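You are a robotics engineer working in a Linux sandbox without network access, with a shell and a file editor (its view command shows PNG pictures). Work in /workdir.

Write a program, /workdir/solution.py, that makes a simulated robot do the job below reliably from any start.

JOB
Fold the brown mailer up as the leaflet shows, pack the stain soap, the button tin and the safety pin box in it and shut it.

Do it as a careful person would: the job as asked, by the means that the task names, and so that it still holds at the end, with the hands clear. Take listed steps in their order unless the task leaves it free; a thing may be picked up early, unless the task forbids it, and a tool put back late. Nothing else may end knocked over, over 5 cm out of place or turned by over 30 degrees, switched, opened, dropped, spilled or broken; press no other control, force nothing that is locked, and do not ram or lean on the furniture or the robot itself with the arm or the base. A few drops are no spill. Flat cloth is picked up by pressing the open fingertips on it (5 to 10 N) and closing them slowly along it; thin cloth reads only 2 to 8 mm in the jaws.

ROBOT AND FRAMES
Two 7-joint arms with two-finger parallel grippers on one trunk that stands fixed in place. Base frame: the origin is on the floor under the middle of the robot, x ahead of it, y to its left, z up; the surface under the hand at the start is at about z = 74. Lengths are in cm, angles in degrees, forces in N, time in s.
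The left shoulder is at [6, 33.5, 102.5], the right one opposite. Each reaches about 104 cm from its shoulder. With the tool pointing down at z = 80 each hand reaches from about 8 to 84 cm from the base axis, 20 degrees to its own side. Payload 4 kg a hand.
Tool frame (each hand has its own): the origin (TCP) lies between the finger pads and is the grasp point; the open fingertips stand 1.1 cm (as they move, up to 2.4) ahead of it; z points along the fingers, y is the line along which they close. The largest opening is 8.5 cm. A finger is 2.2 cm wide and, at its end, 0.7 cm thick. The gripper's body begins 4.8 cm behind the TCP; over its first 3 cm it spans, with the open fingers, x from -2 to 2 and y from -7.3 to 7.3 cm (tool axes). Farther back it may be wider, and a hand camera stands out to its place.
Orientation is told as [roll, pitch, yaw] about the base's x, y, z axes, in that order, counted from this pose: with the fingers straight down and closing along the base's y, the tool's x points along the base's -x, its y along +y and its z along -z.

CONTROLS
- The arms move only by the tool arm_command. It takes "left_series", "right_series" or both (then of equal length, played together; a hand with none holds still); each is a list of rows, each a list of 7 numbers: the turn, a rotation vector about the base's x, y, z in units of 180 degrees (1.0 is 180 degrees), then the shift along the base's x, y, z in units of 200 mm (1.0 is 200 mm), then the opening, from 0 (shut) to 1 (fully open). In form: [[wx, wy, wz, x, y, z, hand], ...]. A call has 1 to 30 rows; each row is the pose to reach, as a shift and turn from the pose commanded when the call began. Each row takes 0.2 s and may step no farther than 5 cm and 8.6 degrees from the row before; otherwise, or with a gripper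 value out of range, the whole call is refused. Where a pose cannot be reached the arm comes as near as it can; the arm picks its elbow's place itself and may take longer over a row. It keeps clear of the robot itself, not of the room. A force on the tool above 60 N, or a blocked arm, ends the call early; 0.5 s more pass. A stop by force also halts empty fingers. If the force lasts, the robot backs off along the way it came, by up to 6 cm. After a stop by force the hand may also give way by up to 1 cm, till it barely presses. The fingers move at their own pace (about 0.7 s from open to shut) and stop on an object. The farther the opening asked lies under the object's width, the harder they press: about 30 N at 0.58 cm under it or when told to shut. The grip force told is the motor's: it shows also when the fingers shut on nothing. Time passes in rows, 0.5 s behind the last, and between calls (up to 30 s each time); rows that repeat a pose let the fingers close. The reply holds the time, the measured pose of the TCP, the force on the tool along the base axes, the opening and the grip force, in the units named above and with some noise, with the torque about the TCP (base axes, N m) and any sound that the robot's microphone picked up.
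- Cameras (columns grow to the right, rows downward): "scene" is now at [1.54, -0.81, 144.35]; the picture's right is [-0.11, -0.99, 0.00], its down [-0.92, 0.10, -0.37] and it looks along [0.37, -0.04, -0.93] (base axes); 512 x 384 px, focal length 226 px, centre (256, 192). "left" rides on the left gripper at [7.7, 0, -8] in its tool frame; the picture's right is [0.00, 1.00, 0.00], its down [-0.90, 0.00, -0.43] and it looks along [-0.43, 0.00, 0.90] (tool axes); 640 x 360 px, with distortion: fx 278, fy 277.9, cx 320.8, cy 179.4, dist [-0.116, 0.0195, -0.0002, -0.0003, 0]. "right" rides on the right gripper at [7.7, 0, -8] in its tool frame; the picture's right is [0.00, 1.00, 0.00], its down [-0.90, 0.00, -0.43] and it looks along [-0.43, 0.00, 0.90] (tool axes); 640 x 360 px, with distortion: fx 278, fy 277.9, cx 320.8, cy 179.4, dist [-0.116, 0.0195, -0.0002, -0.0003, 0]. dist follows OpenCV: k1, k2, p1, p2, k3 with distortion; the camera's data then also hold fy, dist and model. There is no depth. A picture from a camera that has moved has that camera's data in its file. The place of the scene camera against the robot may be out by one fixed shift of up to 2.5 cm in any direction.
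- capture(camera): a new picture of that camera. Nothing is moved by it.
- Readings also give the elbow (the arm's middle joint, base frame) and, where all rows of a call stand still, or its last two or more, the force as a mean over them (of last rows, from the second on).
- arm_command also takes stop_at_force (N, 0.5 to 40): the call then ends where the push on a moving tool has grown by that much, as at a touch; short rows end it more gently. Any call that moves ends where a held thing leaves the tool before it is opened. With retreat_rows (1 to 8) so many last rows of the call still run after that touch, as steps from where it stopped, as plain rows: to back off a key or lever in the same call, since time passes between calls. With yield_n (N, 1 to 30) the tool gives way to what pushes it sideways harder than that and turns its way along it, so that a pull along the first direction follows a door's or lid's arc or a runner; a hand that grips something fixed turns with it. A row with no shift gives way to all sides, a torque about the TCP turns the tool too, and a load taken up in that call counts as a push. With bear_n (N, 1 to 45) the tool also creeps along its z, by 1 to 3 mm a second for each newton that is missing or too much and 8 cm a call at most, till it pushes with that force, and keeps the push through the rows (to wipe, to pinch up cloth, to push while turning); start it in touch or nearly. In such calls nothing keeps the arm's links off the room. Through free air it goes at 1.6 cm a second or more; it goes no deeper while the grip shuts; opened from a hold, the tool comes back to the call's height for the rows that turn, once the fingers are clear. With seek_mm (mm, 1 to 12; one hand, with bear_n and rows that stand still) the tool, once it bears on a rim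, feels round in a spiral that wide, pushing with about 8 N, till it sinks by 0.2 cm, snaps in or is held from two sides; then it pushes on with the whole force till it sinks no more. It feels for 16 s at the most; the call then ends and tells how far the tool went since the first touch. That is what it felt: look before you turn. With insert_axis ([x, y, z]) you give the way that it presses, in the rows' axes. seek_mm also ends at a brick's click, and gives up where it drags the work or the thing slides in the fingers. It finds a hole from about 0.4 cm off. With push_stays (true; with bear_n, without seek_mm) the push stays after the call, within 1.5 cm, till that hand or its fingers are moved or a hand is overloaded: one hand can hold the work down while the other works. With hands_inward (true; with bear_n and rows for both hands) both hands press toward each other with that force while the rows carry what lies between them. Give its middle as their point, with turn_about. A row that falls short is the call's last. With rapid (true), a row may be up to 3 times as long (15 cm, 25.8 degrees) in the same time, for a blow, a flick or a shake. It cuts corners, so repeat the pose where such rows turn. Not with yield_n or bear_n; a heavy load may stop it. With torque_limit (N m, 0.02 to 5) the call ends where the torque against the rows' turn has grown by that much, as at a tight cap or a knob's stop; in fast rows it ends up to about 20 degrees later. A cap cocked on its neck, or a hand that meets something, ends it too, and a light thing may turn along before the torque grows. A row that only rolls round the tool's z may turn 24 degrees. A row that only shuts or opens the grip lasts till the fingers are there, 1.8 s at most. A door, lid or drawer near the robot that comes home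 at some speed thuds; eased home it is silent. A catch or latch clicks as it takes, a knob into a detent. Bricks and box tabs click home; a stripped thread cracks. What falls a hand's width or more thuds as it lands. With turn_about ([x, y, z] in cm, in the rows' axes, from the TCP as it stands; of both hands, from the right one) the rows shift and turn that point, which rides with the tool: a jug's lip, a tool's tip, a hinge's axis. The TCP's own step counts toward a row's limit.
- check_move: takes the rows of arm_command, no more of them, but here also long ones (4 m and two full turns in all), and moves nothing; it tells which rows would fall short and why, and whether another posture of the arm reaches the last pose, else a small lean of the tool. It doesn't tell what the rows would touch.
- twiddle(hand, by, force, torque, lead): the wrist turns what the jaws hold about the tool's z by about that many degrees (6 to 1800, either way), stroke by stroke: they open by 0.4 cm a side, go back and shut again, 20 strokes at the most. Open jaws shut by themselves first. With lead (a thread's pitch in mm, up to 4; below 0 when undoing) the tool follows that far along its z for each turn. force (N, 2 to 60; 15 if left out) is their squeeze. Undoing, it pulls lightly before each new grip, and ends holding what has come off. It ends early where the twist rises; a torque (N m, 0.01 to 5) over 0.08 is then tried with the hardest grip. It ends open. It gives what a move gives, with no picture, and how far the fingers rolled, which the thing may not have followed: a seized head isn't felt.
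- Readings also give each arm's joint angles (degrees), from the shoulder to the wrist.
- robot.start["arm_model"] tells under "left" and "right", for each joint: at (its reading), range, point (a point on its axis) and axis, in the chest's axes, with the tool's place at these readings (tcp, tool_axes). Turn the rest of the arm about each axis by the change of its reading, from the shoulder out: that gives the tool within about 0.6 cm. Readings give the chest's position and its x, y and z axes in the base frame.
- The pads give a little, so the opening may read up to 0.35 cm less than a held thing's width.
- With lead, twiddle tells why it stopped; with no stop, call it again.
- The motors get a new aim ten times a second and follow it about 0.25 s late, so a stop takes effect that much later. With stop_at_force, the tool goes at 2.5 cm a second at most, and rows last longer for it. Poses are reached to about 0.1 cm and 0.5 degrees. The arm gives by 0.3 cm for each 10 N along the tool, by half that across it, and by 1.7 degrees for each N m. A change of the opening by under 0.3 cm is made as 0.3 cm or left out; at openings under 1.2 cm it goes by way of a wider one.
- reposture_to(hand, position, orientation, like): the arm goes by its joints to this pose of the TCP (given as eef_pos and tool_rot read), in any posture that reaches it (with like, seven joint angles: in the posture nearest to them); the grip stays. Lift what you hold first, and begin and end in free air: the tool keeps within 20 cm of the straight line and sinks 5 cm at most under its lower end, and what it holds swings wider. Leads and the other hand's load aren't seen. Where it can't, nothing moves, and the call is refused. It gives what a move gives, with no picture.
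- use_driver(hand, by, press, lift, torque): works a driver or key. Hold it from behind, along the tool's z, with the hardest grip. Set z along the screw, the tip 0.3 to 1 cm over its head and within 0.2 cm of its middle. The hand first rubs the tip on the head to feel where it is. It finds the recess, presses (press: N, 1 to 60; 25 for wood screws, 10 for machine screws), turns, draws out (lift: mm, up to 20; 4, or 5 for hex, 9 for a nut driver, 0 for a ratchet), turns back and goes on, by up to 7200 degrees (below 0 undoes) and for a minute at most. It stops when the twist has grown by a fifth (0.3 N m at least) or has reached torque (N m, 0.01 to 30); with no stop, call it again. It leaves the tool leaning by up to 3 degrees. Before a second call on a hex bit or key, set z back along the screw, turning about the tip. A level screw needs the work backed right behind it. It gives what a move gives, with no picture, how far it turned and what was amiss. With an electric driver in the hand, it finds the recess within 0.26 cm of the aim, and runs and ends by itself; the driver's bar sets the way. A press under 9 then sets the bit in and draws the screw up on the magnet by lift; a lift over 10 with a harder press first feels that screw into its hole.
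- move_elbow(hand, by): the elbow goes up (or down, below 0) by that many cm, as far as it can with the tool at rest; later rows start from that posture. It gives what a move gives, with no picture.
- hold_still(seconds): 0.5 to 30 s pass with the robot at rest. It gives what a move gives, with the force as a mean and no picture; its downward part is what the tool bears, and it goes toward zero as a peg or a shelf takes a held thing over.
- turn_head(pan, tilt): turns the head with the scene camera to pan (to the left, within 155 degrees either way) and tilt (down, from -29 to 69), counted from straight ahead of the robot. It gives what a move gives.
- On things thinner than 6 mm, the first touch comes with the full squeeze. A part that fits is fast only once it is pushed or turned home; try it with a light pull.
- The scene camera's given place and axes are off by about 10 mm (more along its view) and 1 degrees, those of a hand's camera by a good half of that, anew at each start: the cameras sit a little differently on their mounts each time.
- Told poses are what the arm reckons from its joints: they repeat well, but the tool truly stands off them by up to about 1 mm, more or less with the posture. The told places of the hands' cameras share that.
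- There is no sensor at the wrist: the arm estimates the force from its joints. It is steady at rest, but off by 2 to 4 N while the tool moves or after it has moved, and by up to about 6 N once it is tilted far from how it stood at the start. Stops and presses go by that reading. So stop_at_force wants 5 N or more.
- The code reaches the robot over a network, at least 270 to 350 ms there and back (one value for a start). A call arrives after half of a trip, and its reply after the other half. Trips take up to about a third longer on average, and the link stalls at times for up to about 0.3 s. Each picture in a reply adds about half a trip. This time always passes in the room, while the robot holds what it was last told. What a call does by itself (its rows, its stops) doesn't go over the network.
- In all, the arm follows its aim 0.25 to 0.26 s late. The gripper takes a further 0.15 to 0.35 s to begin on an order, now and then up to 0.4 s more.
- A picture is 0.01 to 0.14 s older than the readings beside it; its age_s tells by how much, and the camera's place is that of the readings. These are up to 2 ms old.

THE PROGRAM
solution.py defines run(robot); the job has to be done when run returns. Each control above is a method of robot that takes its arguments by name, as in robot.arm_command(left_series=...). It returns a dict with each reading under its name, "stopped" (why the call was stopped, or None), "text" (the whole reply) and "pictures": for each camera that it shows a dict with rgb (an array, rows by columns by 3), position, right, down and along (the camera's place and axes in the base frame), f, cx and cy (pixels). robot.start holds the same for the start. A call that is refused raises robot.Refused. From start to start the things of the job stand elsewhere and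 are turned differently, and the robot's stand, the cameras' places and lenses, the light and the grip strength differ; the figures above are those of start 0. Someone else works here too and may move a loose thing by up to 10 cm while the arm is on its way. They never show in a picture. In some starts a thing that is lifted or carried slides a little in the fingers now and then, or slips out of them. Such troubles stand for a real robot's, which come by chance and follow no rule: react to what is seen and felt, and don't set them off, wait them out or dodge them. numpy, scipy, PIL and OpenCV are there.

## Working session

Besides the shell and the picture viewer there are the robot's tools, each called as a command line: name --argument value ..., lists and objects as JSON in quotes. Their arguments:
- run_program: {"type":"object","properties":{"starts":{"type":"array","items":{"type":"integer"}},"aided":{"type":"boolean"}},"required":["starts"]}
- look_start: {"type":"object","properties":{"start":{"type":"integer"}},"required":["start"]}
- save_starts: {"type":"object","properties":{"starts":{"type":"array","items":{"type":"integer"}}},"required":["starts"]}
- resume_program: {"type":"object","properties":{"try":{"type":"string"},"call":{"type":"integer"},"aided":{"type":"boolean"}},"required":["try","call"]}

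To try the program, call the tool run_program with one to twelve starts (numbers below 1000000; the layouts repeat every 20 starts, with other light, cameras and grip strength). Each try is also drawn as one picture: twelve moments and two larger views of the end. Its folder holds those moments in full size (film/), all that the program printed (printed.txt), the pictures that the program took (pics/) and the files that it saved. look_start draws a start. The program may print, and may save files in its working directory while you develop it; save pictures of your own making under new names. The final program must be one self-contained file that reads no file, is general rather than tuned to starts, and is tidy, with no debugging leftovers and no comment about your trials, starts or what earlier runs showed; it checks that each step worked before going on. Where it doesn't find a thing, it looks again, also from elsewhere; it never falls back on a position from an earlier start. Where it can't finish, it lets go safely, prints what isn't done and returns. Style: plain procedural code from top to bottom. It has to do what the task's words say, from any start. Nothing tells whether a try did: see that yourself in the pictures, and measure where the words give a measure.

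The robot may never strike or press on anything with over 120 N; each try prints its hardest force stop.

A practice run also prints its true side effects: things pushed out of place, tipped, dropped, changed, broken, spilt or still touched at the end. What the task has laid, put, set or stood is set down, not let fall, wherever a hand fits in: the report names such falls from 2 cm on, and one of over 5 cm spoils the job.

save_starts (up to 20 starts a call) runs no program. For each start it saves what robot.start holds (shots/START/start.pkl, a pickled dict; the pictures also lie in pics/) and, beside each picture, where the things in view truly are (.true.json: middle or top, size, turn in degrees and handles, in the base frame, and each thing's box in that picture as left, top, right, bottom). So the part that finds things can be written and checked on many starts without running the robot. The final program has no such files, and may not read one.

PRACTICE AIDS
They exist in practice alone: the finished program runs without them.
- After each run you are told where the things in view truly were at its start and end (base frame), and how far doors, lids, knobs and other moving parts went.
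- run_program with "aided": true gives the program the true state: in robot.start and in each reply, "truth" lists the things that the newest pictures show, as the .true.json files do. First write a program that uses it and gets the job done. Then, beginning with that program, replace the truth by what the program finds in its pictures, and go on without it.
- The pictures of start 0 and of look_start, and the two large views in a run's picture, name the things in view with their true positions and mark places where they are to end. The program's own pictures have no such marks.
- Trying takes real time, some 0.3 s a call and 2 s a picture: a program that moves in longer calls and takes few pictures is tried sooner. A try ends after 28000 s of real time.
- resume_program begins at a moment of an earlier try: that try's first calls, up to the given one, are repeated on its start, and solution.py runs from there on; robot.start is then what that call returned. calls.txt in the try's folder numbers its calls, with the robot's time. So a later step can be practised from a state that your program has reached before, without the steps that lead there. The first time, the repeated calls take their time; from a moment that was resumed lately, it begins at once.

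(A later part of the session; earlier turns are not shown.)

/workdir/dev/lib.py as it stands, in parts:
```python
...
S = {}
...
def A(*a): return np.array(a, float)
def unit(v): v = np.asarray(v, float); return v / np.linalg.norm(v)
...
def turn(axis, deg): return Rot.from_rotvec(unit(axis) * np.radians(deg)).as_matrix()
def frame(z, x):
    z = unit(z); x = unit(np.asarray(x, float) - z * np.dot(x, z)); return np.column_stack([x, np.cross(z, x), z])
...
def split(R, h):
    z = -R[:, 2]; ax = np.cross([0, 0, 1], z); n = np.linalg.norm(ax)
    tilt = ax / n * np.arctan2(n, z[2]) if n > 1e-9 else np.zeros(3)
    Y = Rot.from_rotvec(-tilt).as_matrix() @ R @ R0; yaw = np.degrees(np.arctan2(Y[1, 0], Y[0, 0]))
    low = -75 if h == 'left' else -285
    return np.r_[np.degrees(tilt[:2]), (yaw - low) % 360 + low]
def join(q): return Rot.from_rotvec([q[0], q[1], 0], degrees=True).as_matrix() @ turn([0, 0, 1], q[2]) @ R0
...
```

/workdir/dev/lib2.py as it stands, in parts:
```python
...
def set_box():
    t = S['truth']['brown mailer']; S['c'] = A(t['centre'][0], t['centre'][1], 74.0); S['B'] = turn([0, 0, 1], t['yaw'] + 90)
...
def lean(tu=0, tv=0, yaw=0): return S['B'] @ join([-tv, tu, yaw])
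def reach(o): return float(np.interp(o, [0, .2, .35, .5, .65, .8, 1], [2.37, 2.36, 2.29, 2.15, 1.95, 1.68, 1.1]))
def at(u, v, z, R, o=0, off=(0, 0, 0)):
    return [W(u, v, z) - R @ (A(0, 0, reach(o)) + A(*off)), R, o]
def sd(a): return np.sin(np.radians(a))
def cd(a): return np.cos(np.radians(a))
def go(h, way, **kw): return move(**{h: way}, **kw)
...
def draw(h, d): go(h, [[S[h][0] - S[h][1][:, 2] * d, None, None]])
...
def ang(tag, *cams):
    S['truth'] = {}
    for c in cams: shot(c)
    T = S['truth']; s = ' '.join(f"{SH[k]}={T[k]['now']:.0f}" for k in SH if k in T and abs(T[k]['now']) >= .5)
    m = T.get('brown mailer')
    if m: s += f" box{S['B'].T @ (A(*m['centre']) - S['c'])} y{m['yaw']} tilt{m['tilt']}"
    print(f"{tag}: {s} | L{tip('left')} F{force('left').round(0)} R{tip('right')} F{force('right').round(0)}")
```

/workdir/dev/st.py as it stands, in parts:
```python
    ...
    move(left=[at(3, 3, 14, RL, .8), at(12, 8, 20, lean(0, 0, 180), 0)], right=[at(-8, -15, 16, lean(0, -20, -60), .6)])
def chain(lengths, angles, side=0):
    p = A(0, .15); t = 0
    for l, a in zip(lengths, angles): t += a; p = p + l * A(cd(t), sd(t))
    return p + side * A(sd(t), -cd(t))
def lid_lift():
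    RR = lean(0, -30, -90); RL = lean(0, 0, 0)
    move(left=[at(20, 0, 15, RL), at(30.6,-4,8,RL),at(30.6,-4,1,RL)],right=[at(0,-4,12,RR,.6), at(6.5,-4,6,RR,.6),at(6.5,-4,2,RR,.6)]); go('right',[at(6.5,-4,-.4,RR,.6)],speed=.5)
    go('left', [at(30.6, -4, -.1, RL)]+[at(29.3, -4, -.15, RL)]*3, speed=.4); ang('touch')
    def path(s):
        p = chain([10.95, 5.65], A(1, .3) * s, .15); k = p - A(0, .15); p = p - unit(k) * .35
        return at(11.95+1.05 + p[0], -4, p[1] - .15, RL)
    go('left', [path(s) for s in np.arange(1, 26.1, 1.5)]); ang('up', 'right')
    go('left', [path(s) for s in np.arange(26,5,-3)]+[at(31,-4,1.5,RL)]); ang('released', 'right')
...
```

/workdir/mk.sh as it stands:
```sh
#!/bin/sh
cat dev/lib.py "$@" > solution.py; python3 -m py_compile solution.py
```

```bash
cd /workdir && cat > dev/geo.py <<'EOF'
import numpy as np, cv2
from scipy.spatial.transform import Rotation as Rot
exec(open('dev/lib.py').read()); exec(open('dev/lib2.py').read())
S['c']=A(0,0,0); S['B']=np.eye(3)
def sym(P): return P+[(u,-v) for u,v in P[::-1]]
WING=[(12.1,8.2),(12.9,10.2),(14.0,11.8),(15.3,13.0),(16.7,13.6),(20.4,13.6),(22.3,8.2)]
EAR=[(5.95,8.95),(5.95,14.2),(10.2,14.2),(11.5,11.7),(11.7,8.95)]
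PAN={'base':(None,None,None,sym([(-5.65,9.3),(5.65,9.3)])),
'F':('base',(-5.65,0),(0,1,0),sym([(-11.9,8.9),(-5.65,8.9)])),
'B':('base',(5.65,0),(0,-1,0),sym([(5.65,8.9),(11.95,8.9)])),
'L':('B',(11.95,0),(0,-1,0),sym([(11.95,8.2),(22.9,8.2)])),
'T':('L',(22.9,0),(0,-1,0),sym([(22.9,7.75),(26.6,7.75),(28,7.15),(28.6,5.75)]))}
for n,s in (('L',1),('R',-1)):
    m=lambda P,k=1:[(k*u,s*v) for u,v in P]
    PAN[n+'fe']=('F',(0,s*8.95),(s,0,0),m(EAR,-1)); PAN[n+'be']=('B',(0,s*8.95),(s,0,0),m(EAR))
    PAN[n+'w']=('L',(0,s*8.2),(s,0,0),m(WING))
    PAN[n+'o']=('base',(0,s*9.3),(s,0,0),m([(-5.85,9.3),(-5.85,15.65),(5.85,15.65),(5.85,9.3)]))
    PAN[n+'t']=(n+'o',(0,s*15.65),(s,0,0),m([(-5.45,15.65),(-5.45,16.3),(5.45,16.3),(5.45,15.65)]))
    PAN[n+'i']=(n+'t',(0,s*16.3),(s,0,0),m([(-5.4,16.3),(-5.2,22.45),(-4,22.45),(-4,22.8),(-2,22.8),(-2,22.45),(2,22.45),(2,22.8),(4,22.8),(4,22.45),(5.2,22.45),(5.4,16.3)]))
def frames(ang):
    F={}
    for n,(par,piv,ax,P) in PAN.items():
        if par is None: F[n]=(np.eye(3),np.zeros(3)); continue
        R=turn(ax,ang.get(n,0)); p=A(*piv,.15); Rp,tp=F[par]; F[n]=(Rp@R,Rp@(p-R@p)+tp)
    return F
PTS={}
for n,(_,_,_,P) in PAN.items():
    P=np.array(P,np.float32); g=np.mgrid[P[:,0].min():P[:,0].max():.3,P[:,1].min():P[:,1].max():.3].reshape(2,-1).T
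    g=[q for q in g if cv2.pointPolygonTest(P,(float(q[0]),float(q[1])),False)>=0]
    for a,b in zip(P,np.roll(P,-1,0)): g+=list(np.linspace(a,b,int(np.linalg.norm(b-a)/.15)+2))
    PTS[n]=np.c_[np.array(g),np.full(len(g),.15)]
def cloud(ang):
    F=frames(ang); return {n:PTS[n]@F[n][0].T+F[n][1] for n in PAN}
def boxd(Q,lo,hi):
    d=np.maximum(np.array(lo)-Q,Q-np.array(hi)); return np.linalg.norm(np.maximum(d,0),axis=1)+np.minimum(d.max(1),0)
def polyd(Q,P):
    P=np.array(P,float); a=P; b=np.roll(P,-1,0); e=b-a; w=Q[:,None]-a; t=np.clip((w*e).sum(2)/(e*e).sum(1),0,1); d=np.linalg.norm(w-t[...,None]*e,axis=2).min(1)
    c=e[:,0]*w[...,1]-e[:,1]*w[...,0]; return np.where((c>=0).all(1)|(c<=0).all(1),-d,d)
def prism(Q,P,hx):
    d=np.c_[polyd(np.c_[abs(Q[:,1]),Q[:,2]],P),abs(Q[:,0])-hx]; return np.linalg.norm(np.maximum(d,0),axis=1)+np.minimum(d.max(1),0)
def parts(X,pose):
    p,R,o=pose; Q=(X-p)@R; Q[:,2]=2.37-Q[:,2]; w=o*4.25; s=2.37-reach(o); r=np.hypot(Q[:,0],Q[:,1])
    ky=np.interp(o,[0,.5,1],[6.3,6.8,7.0]); ks=np.interp(o,[0,.5,1],[8.7,10,11.2])
    cyl=lambda rad,a,b:(lambda d:np.linalg.norm(np.maximum(d,0),axis=1)+np.minimum(d.max(1),0))(np.c_[r-rad,np.maximum(a-Q[:,2],Q[:,2]-b)])
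    return {'pad':prism(Q,[(w,s),(w+.65,s),(w+.9,s+.6),(w,s+.6)],1.05),'finger':prism(Q,[(w,s+.6),(w+.9,s+.6),(w+3.05,s+4.4),(w+3.05,s+5.4),(w,s+4.4)],1.25),
     'link':prism(Q,[(w,s+4.4),(w+3.05,s+4.8),(ky,ks),(3.5,11.5),(1,10)],1.9),'palm':boxd(Q,(-2,-3,7.15),(2,3,11)),'body':cyl(3.8,10.4,16),'cam':boxd(Q,(3,-1.7,10.7),(9.7,1.7,14)),
     'box':boxd(Q,(-5.5,-2.5,10.7),(-3,2.5,14.4)),'bar':boxd(Q,(3,-4.7,16),(7.8,4.7,19.5)),'wrist':cyl(4.7,16,36)}
TABLE=np.c_[np.mgrid[-40:50:.7,-50:50:.7].reshape(2,-1).T,np.zeros(129*143)]
def clear(pose,ang,lim=1.,tag='',table=True):
    C=cloud(ang); out=[]
    if table: C['table']=TABLE
    for n,X in C.items():
        for k,d in parts(X,pose).items():
            if d.min()<lim+(0 if n!='table' else 1.5*(k not in('pad','finger'))): out.append((round(d.min()-(.15 if n!='table' else 0),1),k,n))
    wr=pose[0]-pose[1][:,2]*31
    print(tag,'wrist',wr.round(0),' '.join(f'{k}-{n}:{d}' for d,k,n in sorted(out)))
def aim(a,x):
    return frame(-np.array(a,float),x)
EOF
cat > /tmp/t.py <<'EOF'
exec(open('dev/geo.py').read())
def touch(P,n,R,o=0):
    d=R.T@-unit(n); off=A(1.05*np.sign(d[0]),.65*np.sign(d[1]),0)
    return at(*P,R,o,off)
for a in ([.5,-.7,.5],[.58,-.65,.5],[.6,-.67,.43]):
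  R=aim(a,[-.8,0,.6]); print(a,split(R,'right'))
  for B,L in ((25,30),(45,30),(70,30),(100,10),(140,-30)):
    n=A(sd(B),0,-cd(B)); p=chain([5.2],[B],.15)
    clear(touch(A(5.65+p[0],-7,p[1]),n,R),dict(B=B,L=L,F=74),1.,f' B{B}')
EOF
python3 /tmp/t.py
```

```text
[0.5, -0.7, 0.5] [ 48.69  34.78 -13.6 ]Traceback (most recent call last):
  File "/tmp/t.py", line 8, in <module>
    n=A(sd(B),0,-cd(B)); p=chain([5.2],[B],.15)
                           ^^^^^
NameError: name 'chain' is not defined
```

```bash
cd /workdir && python3 - <<'EOF'
s=open('dev/st.py').read()
i=s.index('def chain'); j=s.index('def lid_lift')
ch=s[i:j]; open('dev/st.py','w').write(s[:i]+s[j:])
open('dev/lib2.py','a').write(ch+'''def aim(a, x): return S['B'] @ frame(-np.array(a, float), x)
def touch(P, n, R, o=0):
    d = R.T @ S['B'] @ -unit(n)
    return at(*P, R, o, A(1.05 * np.clip(d[0] * 8, -1, 1), (.65 + o * 4.25) * np.clip(d[1] * 8, -1, 1), 0))
''')
s=open('dev/geo.py').read(); open('dev/geo.py','w').write(s[:s.index('def aim')])
EOF
sed -i '2,3d' /tmp/t.py; python3 /tmp/t.py
```

```text
  File "/tmp/t.py", line 2
    return at(*P,R,o,off)
IndentationError: unexpected indent
```

```bash
cd /workdir && sed -i '2d' /tmp/t.py; python3 /tmp/t.py
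```

```text
[0.5, -0.7, 0.5] [ 48.69  34.78 -13.6 ]
 B25 wrist [ 28. -31.  18.] body-Rw:-0.8 link-Rw:-0.8 finger-B:-0.6 finger-L:-0.6 finger-Rw:-0.6 palm-Rw:-0.6 finger-Rbe:-0.4 pad-B:-0.1 finger-table:0.2 link-L:0.3 pad-L:0.3 pad-table:0.3 link-Rbe:0.5 pad-Rbe:0.5 link-table:0.7 box-table:1.5 palm-table:1.8
 B45 wrist [ 27. -31.  20.] finger-B:-0.2 finger-L:-0.2 finger-Rbe:-0.1 finger-Rw:-0.1 link-Rw:-0.0 pad-B:-0.0 cam-Rw:0.2 pad-L:0.3 pad-Rbe:0.5 link-Rbe:0.6 palm-Rw:0.8 link-table:2.2
 B70 wrist [ 25. -30.  21.] finger-B:-0.0 pad-B:0.1 finger-L:0.2 finger-Rbe:0.2 pad-L:0.3 finger-Rw:0.4
 B100 wrist [ 23. -30.  22.] finger-B:0.1 pad-B:0.1 finger-Rbe:0.4 finger-L:0.6 finger-Rw:0.8 pad-L:0.8
 B140 wrist [ 19. -30.  21.] pad-B:0.0 pad-L:0.0 finger-L:0.1 finger-Rw:0.2 finger-B:0.3 pad-Rw:0.5 finger-Rbe:0.6
[0.58, -0.65, 0.5] [ 44.88  40.04 -11.03]
 B25 wrist [ 30. -29.  18.] body-Rw:-0.8 finger-B:-0.5 finger-L:-0.5 finger-Rw:-0.5 link-Rw:-0.5 finger-Rbe:-0.3 palm-Rw:-0.2 pad-B:-0.1 link-L:0.0 cam-Rw:0.1 finger-table:0.2 pad-L:0.3 pad-table:0.3 pad-Rbe:0.5 link-table:0.6 box-table:1.4 palm-table:1.8
 B45 wrist [ 29. -29.  19.] finger-B:-0.2 finger-L:-0.2 finger-Rbe:-0.0 finger-Rw:-0.0 pad-B:0.0 cam-Rw:0.1 link-Rw:0.3 pad-L:0.3 pad-Rbe:0.5 link-table:2.2
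 B70 wrist [ 28. -28.  21.] finger-B:0.0 pad-B:0.1 finger-L:0.2 finger-Rbe:0.3 pad-L:0.3 finger-Rw:0.5
 B100 wrist [ 25. -28.  22.] pad-B:0.1 finger-B:0.2 finger-Rbe:0.6 finger-L:0.7 pad-L:0.8
 B140 wrist [ 21. -28.  21.] pad-L:-0.1 pad-B:0.0 finger-L:0.1 finger-Rw:0.2 finger-B:0.3 pad-Rw:0.4 finger-Rbe:0.7
[0.6, -0.67, 0.43] [ 48.01  42.99 -10.47]
 B25 wrist [ 31. -30.  15.] finger-B:-0.5 finger-L:-0.4 finger-Rw:-0.3 link-Rw:-0.3 body-Rw:-0.2 finger-Rbe:-0.2 pad-B:-0.1 cam-Rw:0.0 link-table:0.0 finger-table:0.1 palm-Rw:0.2 link-L:0.3 pad-L:0.3 pad-table:0.3 box-table:0.5 pad-Rbe:0.6 link-Rbe:0.8 palm-table:1.2 body-table:2.2
 B45 wrist [ 30. -30.  17.] finger-B:-0.1 finger-L:-0.1 pad-B:0.0 finger-Rbe:0.1 finger-Rw:0.1 pad-L:0.3 cam-Rw:0.5 pad-Rbe:0.5 link-Rw:0.6 link-Rbe:0.8 link-table:1.6 box-table:2.1
 B70 wrist [ 29. -29.  19.] finger-B:0.1 pad-B:0.1 finger-L:0.3 pad-L:0.3 finger-Rbe:0.4 finger-Rw:0.6
 B100 wrist [ 26. -29.  19.] pad-B:0.1 finger-B:0.2 finger-Rbe:0.6 finger-L:0.7 pad-L:0.8
 B140 wrist [ 21. -29.  19.] pad-L:-0.2 finger-L:-0.0 pad-B:0.0 finger-Rw:0.1 finger-B:0.2 pad-Rw:0.2 finger-Rbe:0.6
```

```bash
cd /workdir && cat runs/018_start15/calls.txt | cut -c1-60 | sed -n 20,45p | tr '\n' ';'
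cat > /tmp/t.py <<'EOF'
exec(open('dev/geo.py').read())
for a,x in (([.55,-.67,.5],[-.8,0,.6]),([.5,-.75,.43],[-.8,0,.6])):
  R=aim(a,x); print(a,split(R,'right'))
  for B,L in ((25,30),(22,26),(45,31),(70,33),(90,35)):
    n=A(sd(B+L),0,-cd(B+L)); p=chain([6.3,4],[B,L],.15)
    clear(touch(A(5.65+p[0],-7,p[1]),n,R),dict(B=B,L=L,F=74),1.,f' B{B}')
  for B,L in ((46,30),(70,30),(90,30),(110,0),(140,-55)):
    n=A(sd(B),0,-cd(B)); p=chain([5.],[B],.15)
    clear(touch(A(5.65+p[0],-7,p[1]),n,R),dict(B=B,L=L,F=74),1.,f' wall B{B}')
for B,L in ((80,33),(90,35),(110,0),(140,-50),(140,-60)):
    clear(at(-3,0,.3,lean(0,0,0),.6),dict(B=B,L=L,F=74),1.,f' hold B{B}')
EOF
python3 /tmp/t.py
```

```text
20 51.9 s capture;21 53.9 s arm_command;22 54.4 s capture;23 59.5 s arm_command;24 61.6 s arm_command;25 64.9 s arm_command;26 65.2 s capture;27 68.0 s arm_command;28 68.4 s capture;29 71.3 s arm_command;30 71.6 s capture;31 74.5 s arm_command;32 74.8 s capture;33 77.6 s arm_command;34 77.9 s capture;35 81.1 s arm_command;36 81.4 s capture;37 81.9 s capture;38 88.9 s arm_command;39 90.0 s arm_command;40 90.3 s capture;41 92.6 s arm_command;42 92.9 s capture;43 95.6 s arm_command;44 96.0 s capture;45 98.3 s arm_command;[0.55, -0.67, 0.5] [ 46.39  38.08 -11.97]
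 B25 wrist [ 33. -29.  22.] finger-L:-0.1 finger-Rw:-0.1 link-Rw:-0.1 link-L:0.0 pad-L:0.0 pad-Rw:0.2 palm-Rw:0.2 link-T:0.3
 B22 wrist [ 33. -29.  21.] link-Rw:-0.6 palm-Rw:-0.3 finger-L:-0.2 finger-Rw:-0.1 link-L:-0.1 pad-L:-0.0 pad-Rw:0.1 link-T:0.4
 B45 wrist [ 31. -29.  25.] finger-L:0.0 pad-L:0.0 finger-Rw:0.1 pad-Rw:0.5 link-Rw:0.6
 B70 wrist [ 26. -29.  26.] pad-L:0.0 finger-L:0.2 finger-Rw:0.3 pad-Rw:0.6
 B90 wrist [ 23. -29.  26.] pad-L:0.0 finger-L:0.2 finger-Rw:0.4 pad-Rw:0.6
 wall B46 wrist [ 28. -30.  19.] finger-B:-0.2 finger-L:-0.2 cam-Rw:-0.0 finger-Rbe:-0.0 finger-Rw:-0.0 pad-B:-0.0 link-Rw:0.2 pad-L:0.4 pad-Rbe:0.5 link-Rbe:0.7 link-table:2.2
 wall B70 wrist [ 27. -29.  21.] finger-B:0.0 pad-B:0.0 finger-L:0.3 finger-Rbe:0.3 pad-L:0.4 finger-Rw:0.5
 wall B90 wrist [ 25. -29.  21.] pad-B:0.0 finger-B:0.1 finger-Rbe:0.5 finger-L:0.6 pad-L:0.8
 wall B110 wrist [ 23. -29.  21.] pad-B:0.1 finger-B:0.2 finger-Rbe:0.6
 wall B140 wrist [ 20. -29.  21.] finger-L:-0.1 pad-L:-0.1 finger-Rw:0.0 pad-B:0.0 finger-B:0.3 pad-Rw:0.4 finger-Rbe:0.7 link-Rw:0.8
[0.5, -0.75, 0.43] [ 53.66  35.78 -14.05]
 B25 wrist [ 31. -32.  20.] finger-L:-0.1 finger-Rw:-0.1 link-Rw:-0.1 pad-L:-0.0 pad-Rw:0.2 palm-Rw:0.2 link-L:0.3
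 B22 wrist [ 32. -32.  19.] link-Rw:-0.6 palm-Rw:-0.3 finger-L:-0.2 finger-Rw:-0.1 pad-L:-0.0 pad-Rw:0.1 link-L:0.5
 B45 wrist [ 29. -32.  23.] finger-L:-0.0 pad-L:0.0 finger-Rw:0.1 link-Rw:0.4 pad-Rw:0.5
 B70 wrist [ 25. -32.  24.] pad-L:0.0 finger-L:0.1 finger-Rw:0.2 pad-Rw:0.5
 B90 wrist [ 21. -32.  24.] pad-L:0.0 finger-L:0.2 finger-Rw:0.3 pad-Rw:0.5
 wall B46 wrist [ 26. -32.  17.] finger-B:-0.2 finger-L:-0.2 finger-Rbe:-0.0 finger-Rw:-0.0 pad-B:-0.0 link-Rbe:0.1 link-Rw:0.1 pad-L:0.5 pad-Rbe:0.5 link-table:1.3 box-table:2.1
 wall B70 wrist [ 25. -32.  19.] finger-B:0.0 pad-B:0.0 finger-Rbe:0.2 finger-L:0.3 pad-L:0.4 finger-Rw:0.5 link-Rbe:0.6
 wall B90 wrist [ 24. -32.  19.] pad-B:0.0 finger-B:0.1 finger-Rbe:0.3 finger-L:0.6 pad-L:0.8
 wall B110 wrist [ 22. -32.  19.] pad-B:0.0 finger-B:0.1 finger-Rbe:0.4
 wall B140 wrist [ 19. -32.  18.] finger-L:0.0 finger-Rw:0.0 pad-B:0.0 pad-L:-0.0 finger-B:0.2 finger-Rbe:0.4 pad-Rw:0.4 link-Rw:0.8
 hold B80 wrist [-3.  0. 33.] wrist-T:-1.6 pad-base:-0.0 pad-table:0.3 box-L:0.6 finger-base:0.6 wrist-L:0.6 finger-table:0.9
 hold B90 wrist [-3.  0. 33.] wrist-T:-4.0 box-L:-1.3 body-L:-1.1 body-T:-0.7 pad-base:-0.0 pad-table:0.3 wrist-L:0.4 finger-base:0.6 finger-table:0.9
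 hold B110 wrist [-3.  0. 33.] wrist-T:-4.0 box-L:-1.4 body-L:-0.7 wrist-L:-0.6 pad-base:-0.0 body-T:0.3 pad-table:0.3 finger-base:0.6 finger-table:0.9
 hold B140 wrist [-3.  0. 33.] box-L:-1.0 wrist-T:-1.0 body-L:-0.1 body-T:-0.1 pad-base:-0.0 pad-table:0.3 finger-base:0.6 wrist-L:0.6 box-T:0.7 finger-table:0.9
 hold B140 wrist [-3.  0. 33.] box-L:-0.6 pad-base:-0.0 pad-table:0.3 box-T:0.5 finger-base:0.6 finger-table:0.9
```

```bash
cd /workdir && cat > dev/e8.py <<'EOF'
def main(robot):
    set_box()
    RR = aim([.5, -.75, .43], [-.8, 0, .6]); RL = lean(-15, -8, 0)
    go('right', [at(.5, 0, 10, lean(-28, 0, 0), .6), at(0, -18, 14, lean(0, -30, 0)), at(15, -22, 12, RR), at(18, -16, 6, RR)])
    go('left', [at(20, 0, 26, lean(0, 0, 0), .6), at(-1, 0, 24, RL, .6), at(-1, 0, 2.5, RL, .6)])
    go('left', [at(-1, 0, -.5, RL, .6)], speed=.5); ang('hold', 'right', 'scene')
    def lid(B, L=30, gap=0):
        p = chain([6.3, 4], [B, L], .15 + gap)
        return touch(A(5.65 + p[0], -6.8, p[1]), A(sd(B + L), 0, -cd(B + L)), RR)
    go('right', [lid(25, gap=1.5)])
    for a, b in ((25, 50), (50, 70), (70, 90)):
        go('right', [lid(t) for t in np.linspace(a, b, 6)]); ang(f'{b}', 'scene')
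    go('right', [lid(t) for t in range(85, 34, -10)]); ang('rel', 'scene')
    def wall(B):
        p = chain([5.], [B], .15)
        return touch(A(5.65 + p[0], -6.8, p[1]), A(sd(B), 0, -cd(B)), RR)
    go('right', [wall(28)])
    for a, b in ((30, 70), (70, 100), (100, 120), (120, 145)):
        go('right', [wall(t) for t in np.linspace(a, b, 6)]); ang(f'{b}', 'scene')
    go('right', [wall(t) for t in range(140, 55, -10)] + [at(13, -12, 8, RR)]); ang('rel', 'scene')
    draw('left', 12); ang('free', 'scene')
EOF
./mk.sh dev/lib2.py dev/st.py dev/e8.py
```

```text
(no output)
```

resume_program --try "018_start15" --call 37 --aided true

```text
start 15: the program ran to its end; ended at 125 s after 29 calls; force stops 0; side effects: none; picture: runs/019_start15/film.png
truly, at the start (base frame, cm): brown mailer middle [37.6, 12.8, 74.1], turned -92.0 degrees; stain soap middle [50.4, -28.5, 75.7], turned -97.0 degrees; brown mailer inside top [38.0, 12.8, 74.3], turned -92.0 degrees; button tin middle [41.5, -26.8, 75.7], turned -101.0 degrees; safety pin box middle [58.7, -30.2, 75.7], turned -106.0 degrees; brown mailer back wall middle [46.4, 12.6, 74.1], turned to -0.0 degrees (shut 90.0, open 0.0); brown mailer right back ear middle [46.0, 1.1, 74.1], turned to 0.0 degrees (shut 90.0, open 0.0); brown mailer right outer wall middle [37.3, 0.3, 74.1], turned to -0.0 degrees (shut 90.0, open 0.0); brown mailer lid middle [55.1, 12.4, 74.1], turned to -0.0 degrees (shut 90.0, open 0.0); brown mailer right lid wing middle [54.8, 1.8, 74.1], turned to 0.0 degrees (shut 90.0, open 0.0); goods board middle [50.4, -28.5, 74.4], turned -101.0 degrees; brown mailer right wall top middle [37.2, -3.2, 74.1], turned to 0.0 degrees (shut 90.0, open 0.0);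 brown mailer right inner wall middle [37.1, -6.6, 74.1], turned to 0.0 degrees (shut 90.0, open 0.0); brown mailer left back ear middle [46.6, 24.1, 74.1], turned to 0.0 degrees (shut 90.0, open 0.0); brown mailer front wall middle [28.8, 13.1, 74.1], turned to 0.0 degrees (shut 90.0, open 0.0); brown mailer right front ear middle [28.6, 1.6, 74.1], turned to -0.0 degrees (shut 90.0, open 0.0)
truly, at the end (base frame, cm): brown mailer middle [35.1, 12.9, 74.1], turned -96.0 degrees; stain soap middle [50.4, -28.5, 75.7], turned -97.0 degrees; brown mailer inside top [35.5, 12.9, 74.3], turned -96.0 degrees; button tin middle [41.5, -26.8, 75.7], turned -101.0 degrees; safety pin box middle [58.7, -30.2, 75.7], turned -106.0 degrees; brown mailer right lid wing middle [46.1, 1.1, 84.0], turned to 0.0 degrees (shut 90.0, open 0.0); brown mailer front wall middle [28.6, 13.6, 77.1], turned to 73.7 degrees (shut 90.0, open 0.0); brown mailer right back ear middle [40.9, 0.7, 76.8], turned to 0.1 degrees (shut 90.0, open 0.0); brown mailer lid middle [47.2, 11.6, 83.9], turned to -10.4 degrees (shut 90.0, open 0.0); brown mailer right front ear middle [27.4, 2.2, 77.0], turned to -0.9 degrees (shut 90.0, open 0.0); brown mailer tuck flap middle [52.4, 11.0, 90.3], turned to -0.8 degrees (shut 90.0, open 0.0); brown mailer back wall middle [42.2, 12.1, 76.9], turned to 61.3 degrees (shut 90.0, open 0.0); brown mailer right outer wall middle [33.8, 0.5, 74.2], turned to 0.3 degrees (shut 90.0, open 0.0); brown mailer left front ear middle [29.9, 25.0, 77.0], turned to -0.9 degrees (shut 90.0, open 0.0); brown mailer right wall top middle [33.4, -3.0, 74.2], turned to -0.0 degrees (shut 90.0, open 0.0); brown mailer right inner wall middle [33.0, -6.4, 74.2], turned to -0.0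 degrees (shut 90.0, open 0.0)
truly, parts that move: brown mailer back wall turns from 90 (shut) to 0 (open) degrees: -0 at the start, -0 to 128.8 on the way, 61.3 at the end; brown mailer right back ear turns from 90 (shut) to 0 (open) degrees: 0 at the start, 0 to 0.1 on the way, 0.1 at the end; brown mailer right outer wall turns from 90 (shut) to 0 (open) degrees: -0 at the start, -0 to 0.3 on the way, 0.3 at the end; brown mailer lid turns from 90 (shut) to 0 (open) degrees: -0 at the start, -45 to 65.6 on the way, -10.4 at the end; brown mailer right lid wing turns from 90 (shut) to 0 (open) degrees: 0 at the start, 0 to 0 on the way, 0 at the end; brown mailer right wall top turns from 90 (shut) to 0 (open) degrees: 0 at the start, 0 to 0 on the way, -0 at the end; brown mailer right inner wall turns from 90 (shut) to 0 (open) degrees: 0 at the start, 0 to 0 on the way, -0 at the end; brown mailer left back ear turns from 90 (shut) to 0 (open) degrees: 0 at the start, -0.1 to 0 on the way, -0.1 at the end
hold: F=74 B=25 LID=30 Lfe=-1 Rfe=-1 box[0.  0.  0.1] y-92.0 tilt0 | L[-0.79 -0.55  0.27] F[ 2. -8. 20.] R[ 17.95 -16.04   5.96] F[ 3.  1. -2.]
50: F=74 B=47 LID=37 T=1 Lfe=-1 Rfe=-1 box[0.  0.  0.1] y-92.0 tilt0 | L[-0.81 -0.27  0.19] F[ 2. -6. 17.] R[11.57 -6.23  8.6 ] F[ 6.  1. -0.]
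70: F=74 B=62 LID=45 T=1 Lfe=-1 Rfe=-1 box[0.  0.  0.1] y-92.0 tilt0 | L[-0.81 -0.26  0.19] F[ 2. -6. 18.] R[ 8.35 -6.25  9.75] F[ 6.  0. -2.]
90: F=74 B=80 LID=45 T=-1 Lfe=-1 Rfe=-1 box[0.  0.  0.1] y-92.0 tilt0 | L[-0.82 -0.25  0.21] F[ 0. -5. 16.] R[ 5.12 -6.25  9.87] F[9. 1. 4.]
rel: F=74 B=36 LID=31 T=-1 Lfe=-1 Rfe=-1 box[0.  0.  0.1] y-92.0 tilt0 | L[-0.82 -0.23  0.18] F[ 2. -5. 17.] R[13.58 -6.24  6.98] F[ 2.  0. -1.]
70: F=74 B=69 LID=30 Lfe=-1 Rfe=-1 box[-0.1  0.1  0.1] y-92.0 tilt0 | L[-0.8  -0.19  0.16] F[ 2. -5. 17.] R[ 8.6  -6.27  4.48] F[ 6.  1. -3.]
100: F=74 B=94 LID=22 Lfe=-1 Rfe=-1 box[-0.1  0.1  0.1] y-92.0 tilt0 | L[-0.81 -0.18  0.18] F[ 1. -4. 17.] R[ 6.3  -6.28  4.87] F[ 9.  1. -0.]
120: F=74 B=112 LID=-7 Lfe=-1 Rfe=-1 box[-0.1  0.1  0.1] y-92.0 tilt0 | L[-0.84 -0.19  0.18] F[ 1. -4. 17.] R[ 4.71 -6.27  4.52] F[8. 1. 4.]
145: F=74 B=129 LID=-45 Lfe=-1 Lo=0 Rfe=-1 box[-0.8  -0.03  0.1 ] y-96.0 tilt0 | L[-1.11 -0.08  0.09] F[-3. -2. 16.] R[ 1.71 -6.47  4.41] F[10.  2.  1.]
rel: F=74 B=61 LID=-10 T=-1 Lfe=-1 Lo=0 Rfe=-1 box[-0.8  -0.03  0.1 ] y-96.0 tilt0 | L[-1.08  0.01  0.05] F[-2. -2. 18.] R[ 13.03 -12.08   8.05] F[ 2.  1. -1.]
free: F=74 B=61 LID=-10 T=-1 Lfe=-1 Rfe=-1 box[-0.8  -0.03  0.1 ] y-96.0 tilt0 | L[-4.14 -1.69 11.03] F[ 0. -1. -2.] R[ 13.   -12.02   8.  ] F[ 2.  1. -1.]
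```

```bash
cd /workdir
python3 - <<'EOF'
import cv2,numpy as np
im=cv2.imread('v/a.png'); print(im.shape)
h=im.shape[0]//5; w=im.shape[1]//4
cv2.imwrite('v/b.png',im[:3*h])
EOF
```

```text
(1200, 1536, 3)
```

View /workdir/v/b.png

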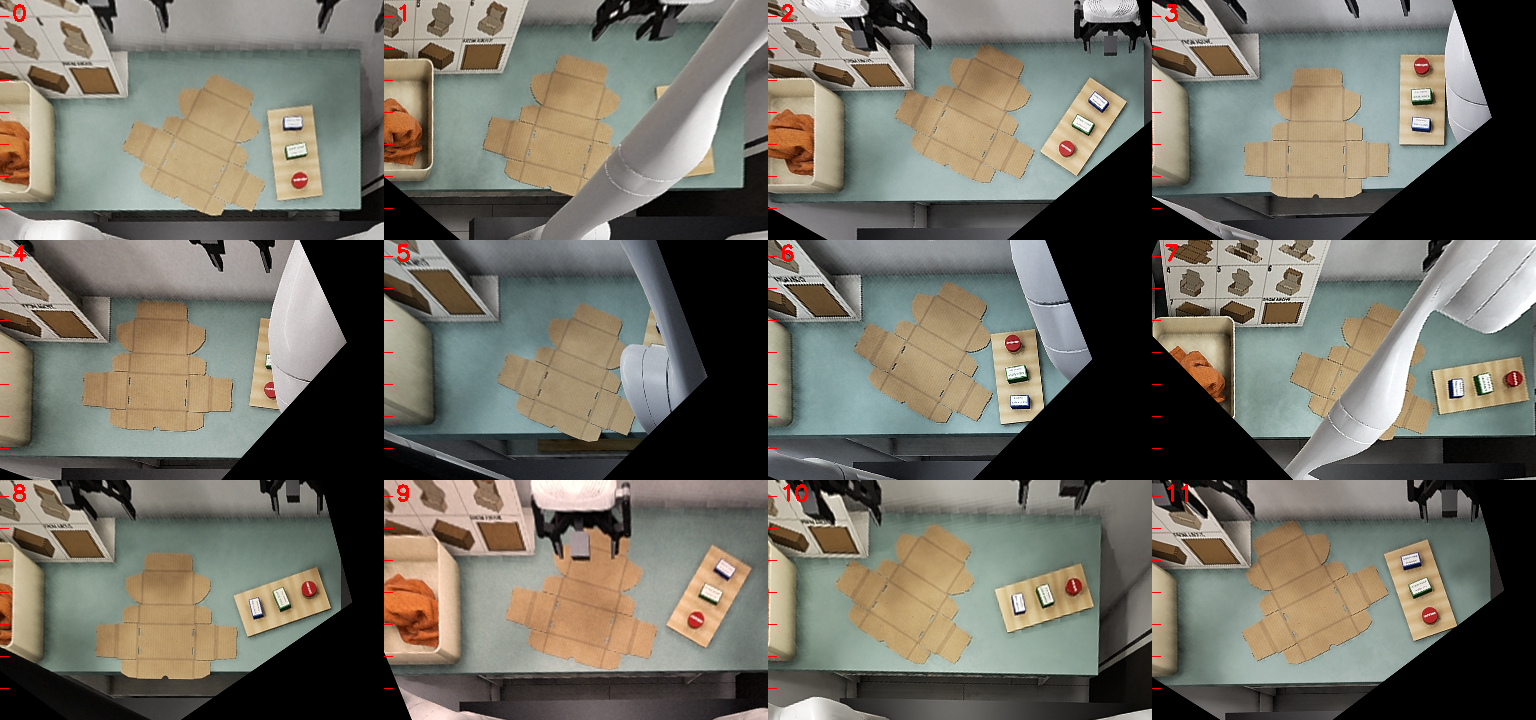

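```bash
cd /workdir && cat >> dev/lib2.py <<'EOF'
def tilted(az, tilt, cam=1):
    """wrist leans toward azimuth az (0=+u, 90=+v); tips level; cam=1: camera on the side of the lean, -1: opposite"""
    d = A(cd(az), sd(az), 0)
    return aim(d * sd(tilt) + A(0, 0, cd(tilt)), cam * d)
def tips(u, v, z, R, o):
    d = R.T @ A(0, 0, -1)
    return at(u, v, z, R, o, A(1.05 * np.clip(d[0] * 8, -1, 1), 0, 0))
def press(h, u, v, R, o, depth=1.0):
    go(h, [tips(u, v, 1.3, R, o)]); go(h, [tips(u, v, .3 - depth, R, o)], speed=.5)
EOF
cat > /tmp/t.py <<'EOF'
exec(open('dev/geo.py').read())
for az,t in ((215,33),(200,30),(180,28)):
  R=tilted(az,t); print(az,t,split(R,'left'))
  for B,L in ((95,35),(140,-20),(140,-30),(140,-40)):
    clear(tips(-1.5,-2.5,.3,R,.55),dict(B=B,L=L,F=74),.6,f' hold B{B} L{L}')
def earpt(s,k,E,wall,e,r,gap=0):
    n=('L' if s>0 else 'R')+('be' if k>0 else 'fe'); F=frames({n:E,'B':wall,'F':wall})[n]
    return F[0]@A(k*(5.65+r),s*(8.95+e),-gap)+F[1], F[0]@A(0,0,-1), n
for k,tu in ((-1,10),(1,-10)):
  R=lean(tu,-45,0); print(k,split(R,'right'))
  for E in (0,30,60,90,120,140):
    P,n,nm=earpt(-1,k,E,73,3.8,2.); 
    clear(touch(P,n,R),{'B':73,'L':0,'F':73,nm:E,**({'Rfe':74} if k>0 else {})},.6,f' ear {E} {P.round(1)}')
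EOF
python3 /tmp/t.py
```

```text
215 33 [ 18.93 -27.03  35.  ]
 hold B95 L35 wrist [-16. -12.  29.] link-F:-1.1 box-L:-0.5 box-T:-0.5 wrist-T:-0.3 finger-F:-0.2 palm-F:-0.1 pad-base:0.0 pad-table:0.3 finger-base:0.4
 hold B140 L-20 wrist [-16. -12.  29.] wrist-T:-2.4 link-L:-1.6 link-Rw:-1.6 body-L:-1.4 body-T:-1.4 box-L:-1.1 box-T:-1.1 link-F:-1.1 body-Rw:-0.7 finger-L:-0.7 finger-B:-0.5 palm-L:-0.5 finger-F:-0.2 palm-F:-0.1 finger-Rw:0.0 pad-base:0.0 pad-table:0.3 finger-base:0.4
 hold B140 L-30 wrist [-16. -12.  29.] box-L:-1.4 link-F:-1.1 link-Rw:-1.1 box-T:-1.0 link-L:-1.0 finger-L:-0.6 finger-B:-0.5 finger-F:-0.2 palm-F:-0.1 wrist-T:-0.1 pad-base:0.0 body-L:0.1 finger-Rw:0.2 palm-L:0.2 pad-table:0.3 finger-base:0.4
 hold B140 L-40 wrist [-16. -12.  29.] link-F:-1.1 link-L:-0.7 link-Rw:-0.6 finger-B:-0.5 finger-L:-0.5 box-L:-0.4 finger-F:-0.2 palm-F:-0.1 pad-base:0.0 box-T:0.2 finger-Rw:0.3 pad-table:0.3 finger-base:0.4
200 30 [ 10.26 -28.19  20.  ]
 hold B95 L35 wrist [-16.  -8.  29.] box-L:-0.5 box-T:-0.5 wrist-T:-0.5 link-F:-0.4 pad-base:0.0 pad-table:0.3 finger-base:0.4 palm-F:0.4
 hold B140 L-20 wrist [-16.  -8.  29.] wrist-T:-2.4 body-T:-1.4 body-L:-1.3 link-Rw:-1.0 link-L:-0.8 box-L:-0.6 box-T:-0.5 link-F:-0.4 palm-L:-0.2 finger-L:-0.1 pad-base:0.0 finger-B:0.2 finger-Rw:0.2 pad-table:0.3 finger-base:0.4 palm-F:0.4
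 hold B140 L-30 wrist [-16.  -8.  29.] box-L:-1.4 box-T:-1.1 link-F:-0.4 link-L:-0.3 link-Rw:-0.3 pad-base:0.0 wrist-T:0.0 body-L:0.1 finger-L:0.1 finger-B:0.2 pad-table:0.3 finger-Rw:0.4 finger-base:0.4 palm-F:0.4
 hold B140 L-40 wrist [-16.  -8.  29.] box-L:-0.4 link-F:-0.4 link-L:-0.1 pad-base:0.0 box-T:0.2 finger-B:0.2 finger-L:0.2 link-Rw:0.2 pad-table:0.3 finger-base:0.4 palm-F:0.4
180 28 [ -0. -28.   0.]
 hold B95 L35 wrist [-16.  -2.  30.] wrist-T:-0.7 box-T:-0.4 box-L:-0.3 pad-base:0.0 pad-table:0.3 finger-base:0.4
 hold B140 L-20 wrist [-16.  -2.  30.] wrist-T:-2.6 body-L:-1.5 body-T:-1.5 pad-base:0.0 box-L:0.3 pad-table:0.3 box-T:0.4 finger-base:0.4 palm-L:0.4
 hold B140 L-30 wrist [-16.  -2.  30.] box-L:-1.4 box-T:-1.1 wrist-T:-0.1 body-L:-0.0 pad-base:0.0 pad-table:0.3 body-T:0.4 finger-base:0.4
 hold B140 L-40 wrist [-16.  -2.  30.] box-L:-0.1 pad-base:0.0 pad-table:0.3 finger-base:0.4
-1 [45. 10.  0.]
 ear 0 [ -6.4 -12.7   2. ] wrist [ -2. -37.  25.] finger-Rfe:-1.0 pad-Rfe:-0.2
 ear 30 [ -4.5 -12.3   2.6] wrist [ -0. -36.  25.] finger-Rfe:-0.6 pad-Rfe:-0.1
 ear 60 [ -3.2 -11.    3. ] wrist [  1. -35.  26.] finger-Rfe:-0.0 pad-Rfe:0.1
 ear 90 [-2.6 -9.1  3.2] wrist [  2. -33.  26.] pad-Rfe:-0.0 finger-Rfe:0.2
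 ear 120 [-3.  -7.2  3. ] wrist [  3. -31.  26.] pad-Rfe:0.1 finger-Rfe:0.3
 ear 140 [-3.8 -6.1  2.8] wrist [  2. -30.  25.] pad-Rfe:0.0 finger-Rfe:0.3
1 [ 45. -10.   0.]
 ear 0 [  6.4 -12.7   2. ] wrist [  2. -37.  25.] finger-Rbe:-1.0 pad-Rbe:-0.2
 ear 30 [  4.5 -12.3   2.6] wrist [  0. -36.  25.] finger-Rbe:-0.6 pad-Rbe:-0.1
 ear 60 [  3.2 -11.    3. ] wrist [ -1. -35.  26.] finger-Rbe:-0.0 pad-Rbe:0.0
 ear 90 [ 2.6 -9.1  3.2] wrist [ -2. -33.  26.] pad-Rbe:-0.0 finger-Rbe:0.2
 ear 120 [ 3.  -7.2  3. ] wrist [ -3. -31.  26.] pad-Rbe:0.0 finger-Rbe:0.3
 ear 140 [ 3.8 -6.1  2.8] wrist [ -2. -30.  25.] pad-Rbe:0.0 finger-Rbe:0.3
```

```bash
cd /workdir && python3 - <<'EOF'
s=open('dev/geo.py').read()
i=s.index('def sym'); j=s.index('PTS={}')
open('dev/lib2.py','a').write(s[i:j]+'''def spot(name, angles, u, v, gap=0):
    """place and outward normal of the underside point (u, v) of a panel"""
    R, t = frames(angles)[name]
    return R @ A(u, v, -gap) + t, R @ A(0, 0, -1)
''')
open('dev/geo.py','w').write(s[:i]+s[j:])
EOF
cat >> dev/st.py <<'EOF'
def lid_push():
    RR = aim([.5, -.75, .43], [-.8, 0, .6]); RL = lean(-8, 0, 0)
    go('right', [at(.5, 0, 10, lean(-28, 0, 0), .6), at(0, -18, 14, lean(0, -30, 0)), at(15, -22, 12, RR), at(18, -16, 6, RR)])
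    go('left', [at(20, 0, 26, lean(0, 0, 0), .6), at(-2.5, -3, 24, RL, .6)]); press('left', -2.5, -3, RL, .6)
    def lid(B, gap=0): return touch(*spot('L', dict(B=B, L=30), 15.95, -6.8, gap), RR)
    go('right', [lid(25, 1.5)] + [lid(t) for t in range(25, 101, 5)]); ang('lid', 'scene')
    go('right', [lid(t) for t in range(95, 34, -10)] + [at(15, -18, 9, RR), at(3, -24, 14, lean(0, -30, 0))]); ang('rel', 'scene')
def wall_push():
    RR = lean(-28, 0, 0); R1 = lean(5, 0, 180)
    go('left', [at(-2.5, -3, 27, lean(0, 0, 0), 0), at(24, 0, 27, R1), at(24, 0, 5, R1)])
    go('right', [at(-4, -15, 14, RR, .6), at(-1.5, 0, 12, RR, .6)]); press('right', -1.5, 0, RR, .6)
    def face(b): return touch(*spot('B', dict(B=b), 10.75, 0), lean(np.interp(b, [60, 140], [37, 25]), 0, 180))
    go('left', [at(u, 0, z, lean(l, 0, 180)) for u, z, l in ((20, 4.5, 18), (17, 4, 25), (13.5, 3, 32))]); ang('in', 'scene')
    go('left', [face(t) for t in range(40, 147, 5)] + [face(147)] * 2); ang('over', 'scene')
    go('left', [face(b) for b in range(140, 55, -10)] + [at(17, 0, 4, lean(25, 0, 180)), at(24, 0, 5, R1), at(24, 0, 27, R1)]); ang('rel', 'scene')
def ears(s):
    h = 'left' if s > 0 else 'right'; n = 'L' if s > 0 else 'R'
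    for k, nm in ((-1, n + 'fe'), (1, n + 'be')):
        R = lean(-5 * k, 45 * s, 0)
        def pt(E, gap=0): return touch(*spot(nm, {'B': 73, 'F': 73, nm: E}, k * 7.8, s * 12.7, gap), R)
        go(h, [at(k * 10.5, s * 20, 10, R), at(k * 10.5, s * 18, 3, R), pt(0, 3)] + [pt(E) for E in range(0, 147, 7)] + [pt(147)]); ang(nm, 'scene')
        go(h, [pt(E) for E in range(140, 59, -20)] + [at(k * 3, s * 17, 4, R), at(k * 3, s * 20, 10, R)]); ang('rel', 'scene')
EOF
cat > dev/e8.py <<'EOF'
def main(robot):
    set_box()
    lid_push(); wall_push()
    go('right', [[S['right'][0] + A(8, 0, 0), None, None]], speed=.8); ang('dragged', 'scene'); set_box()
    go('left', [at(0, 22, 27, lean(0, 20, 0))])
    RR = lean(-10, -15, 0)
    go('right', [tips(-1.5, 0, 2, lean(-28, 0, 0), .6), tips(-.5, -2, 2, tilted(-90, 15), .5)]); press('right', -.5, -2, tilted(-90, 15), .5)
    ears(1)
    go('right', [tips(-.5, -2, 12, tilted(-90, 15), .5), at(-5, -20, 14, lean(0, -30, 0))])
    go('left', [at(-.5, 2, 14, tilted(90, 15), .5)]); press('left', -.5, 2, tilted(90, 15), .5)
    ears(-1)
    draw('left', 12); ang('free', 'scene', 'left', 'right')
EOF
./mk.sh dev/lib2.py dev/st.py dev/e8.py
```

```text
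(no output)
```

resume_program --try "018_start15" --call 37 --aided true

```text
start 15: the program ran to its end; ended at 161 s after 30 calls; force stops 0; side effects: kit box is still touched; pressed on wall hall s with the arm or base; picture: runs/020_start15/film.png
truly, at the start (base frame, cm): brown mailer middle [37.6, 12.8, 74.1], turned -92.0 degrees; stain soap middle [50.4, -28.5, 75.7], turned -97.0 degrees; brown mailer inside top [38.0, 12.8, 74.3], turned -92.0 degrees; button tin middle [41.5, -26.8, 75.7], turned -101.0 degrees; safety pin box middle [58.7, -30.2, 75.7], turned -106.0 degrees; brown mailer back wall middle [46.4, 12.6, 74.1], turned to -0.0 degrees (shut 90.0, open 0.0); brown mailer right back ear middle [46.0, 1.1, 74.1], turned to 0.0 degrees (shut 90.0, open 0.0); brown mailer right outer wall middle [37.3, 0.3, 74.1], turned to -0.0 degrees (shut 90.0, open 0.0); brown mailer lid middle [55.1, 12.4, 74.1], turned to -0.0 degrees (shut 90.0, open 0.0); brown mailer right lid wing middle [54.8, 1.8, 74.1], turned to 0.0 degrees (shut 90.0, open 0.0); goods board middle [50.4, -28.5, 74.4], turned -101.0 degrees; brown mailer right wall top middle [37.2, -3.2, 74.1], turned to 0.0 degrees (shut 90.0, open 0.0); brown mailer right inner wall middle [37.1, -6.6, 74.1], turned to 0.0 degrees (shut 90.0, open 0.0); brown mailer left back ear middle [46.6, 24.1, 74.1], turned to 0.0 degrees (shut 90.0, open 0.0); brown mailer front wall middle [28.8, 13.1, 74.1], turned to 0.0 degrees (shut 90.0, open 0.0); brown mailer right front ear middle [28.6, 1.6, 74.1], turned to -0.0 degrees (shut 90.0, open 0.0)
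truly, at the end (base frame, cm): brown mailer middle [42.9, 13.4, 74.1], turned -94.0 degrees; stain soap middle [50.4, -28.5, 75.7], turned -97.0 degrees; brown mailer inside top [43.3, 13.3, 74.3], turned -94.0 degrees; button tin middle [41.5, -26.8, 75.7], turned -101.0 degrees; safety pin box middle [58.7, -30.2, 75.7], turned -106.0 degrees; brown mailer front wall middle [36.0, 13.8, 77.0], turned to 67.1 degrees (shut 90.0, open 0.0); brown mailer back wall middle [50.0, 12.9, 77.0], turned to 62.3 degrees (shut 90.0, open 0.0); brown mailer right outer wall middle [42.0, 0.9, 74.2], turned to 0.1 degrees (shut 90.0, open 0.0); brown mailer right front ear middle [35.2, 2.4, 76.9], turned to -0.9 degrees (shut 90.0, open 0.0); brown mailer right back ear middle [49.1, 1.4, 76.8], turned to -0.9 degrees (shut 90.0, open 0.0); brown mailer lid middle [54.3, 12.6, 84.4], turned to -3.5 degrees (shut 90.0, open 0.0); brown mailer left outer wall middle [43.7, 25.8, 74.2], turned to 0.0 degrees (shut 90.0, open 0.0); brown mailer right wall top middle [41.8, -2.6, 74.2], turned to -0.0 degrees (shut 90.0, open 0.0); brown mailer left front ear middle [36.8, 25.3, 76.9], turned to -0.9 degrees (shut 90.0, open 0.0); brown mailer left back ear middle [50.7, 24.3, 76.8], turned to -0.9 degrees (shut 90.0, open 0.0); brown mailer right lid wing middle [53.5, 2.1, 84.5], turned to 0.0 degrees (shut 90.0, open 0.0)
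truly, parts that move: brown mailer back wall turns from 90 (shut) to 0 (open) degrees: -0 at the start, -0 to 138 on the way, 62.3 at the end; brown mailer right back ear turns from 90 (shut) to 0 (open) degrees: 0 at the start, -6.1 to 0.1 on the way, -0.9 at the end; brown mailer right outer wall turns from 90 (shut) to 0 (open) degrees: -0 at the start, -0 to 0.1 on the way, 0.1 at the end; brown mailer lid turns from 90 (shut) to 0 (open) degrees: -0 at the start, -36.6 to 31.1 on the way, -3.5 at the end; brown mailer right lid wing turns from 90 (shut) to 0 (open) degrees: 0 at the start, 0 to 0 on the way, 0 at the end; brown mailer right wall top turns from 90 (shut) to 0 (open) degrees: 0 at the start, 0 to 0 on the way, -0 at the end; brown mailer right inner wall turns from 90 (shut) to 0 (open) degrees: 0 at the start, 0 to 0 on the way, -0 at the end; brown mailer left back ear turns from 90 (shut) to 0 (open) degrees: 0 at the start, -6.1 to 0 on the way, -0.9 at the end
SHORT right 1.6 1.6 [-20.8, 88.8, -78.5, 91.7, 22.2, 48.6, 126.4] []
lid: F=74 B=94 LID=20 T=-1 Lfe=-1 Rfe=-1 box[0.  0.  0.1] y-92.0 tilt0 | L[-1.42 -3.02  0.47] F[-9.  1. 21.] R[ 4.31 -6.34 10.35] F[18. -0. 19.]
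rel: F=74 B=44 LID=31 Lfe=-1 Rfe=-1 box[0.  0.  0.1] y-92.0 tilt0 | L[-1.41 -3.03  0.38] F[-1.  1. 25.] R[  2.92 -24.01  14.01] F[2. 1. 0.]
in: F=74 B=44 LID=31 T=-1 Lfe=-1 Rfe=-1 box[-0.1 -0.   0.1] y-92.0 tilt0 | L[13.54 -0.02  3.  ] F[ 2. -0.  1.] R[-0.5   0.08  0.78] F[ 2. -5. 18.]
over: F=74 B=138 LID=-37 T=-1 Lfe=-1 Lbe=-6 Rfe=-1 Rbe=-6 box[-0.1 -0.   0.1] y-92.0 tilt0 | L[ 2.88 -0.04  3.25] F[ 9.  0. 12.] R[-0.52  0.08  0.78] F[ 1. -5. 18.]
rel: F=74 B=68 LID=-4 T=-1 Lfe=-1 Lbe=-1 Rfe=-1 Rbe=-1 box[-0.1 -0.   0.1] y-92.0 tilt0 | L[23.97 -0.03 27.05] F[-0. -2. -1.] R[-0.52  0.1   0.78] F[ 2. -5. 18.]
dragged: F=74 B=62 LID=-4 T=-1 Lfe=-1 Lbe=-1 Rfe=-1 Rbe=-1 box[7.08 0.65 0.1 ] y-93.0 tilt0 | L[23.97 -0.05 27.  ] F[-0. -2. -0.] R[7.18 0.57 0.32] F[-6. -2. 13.]
STOP stopped in row 6 (left hand): the arm was blocked (upper arm on something outside); the commanded pose is now the measured one
```

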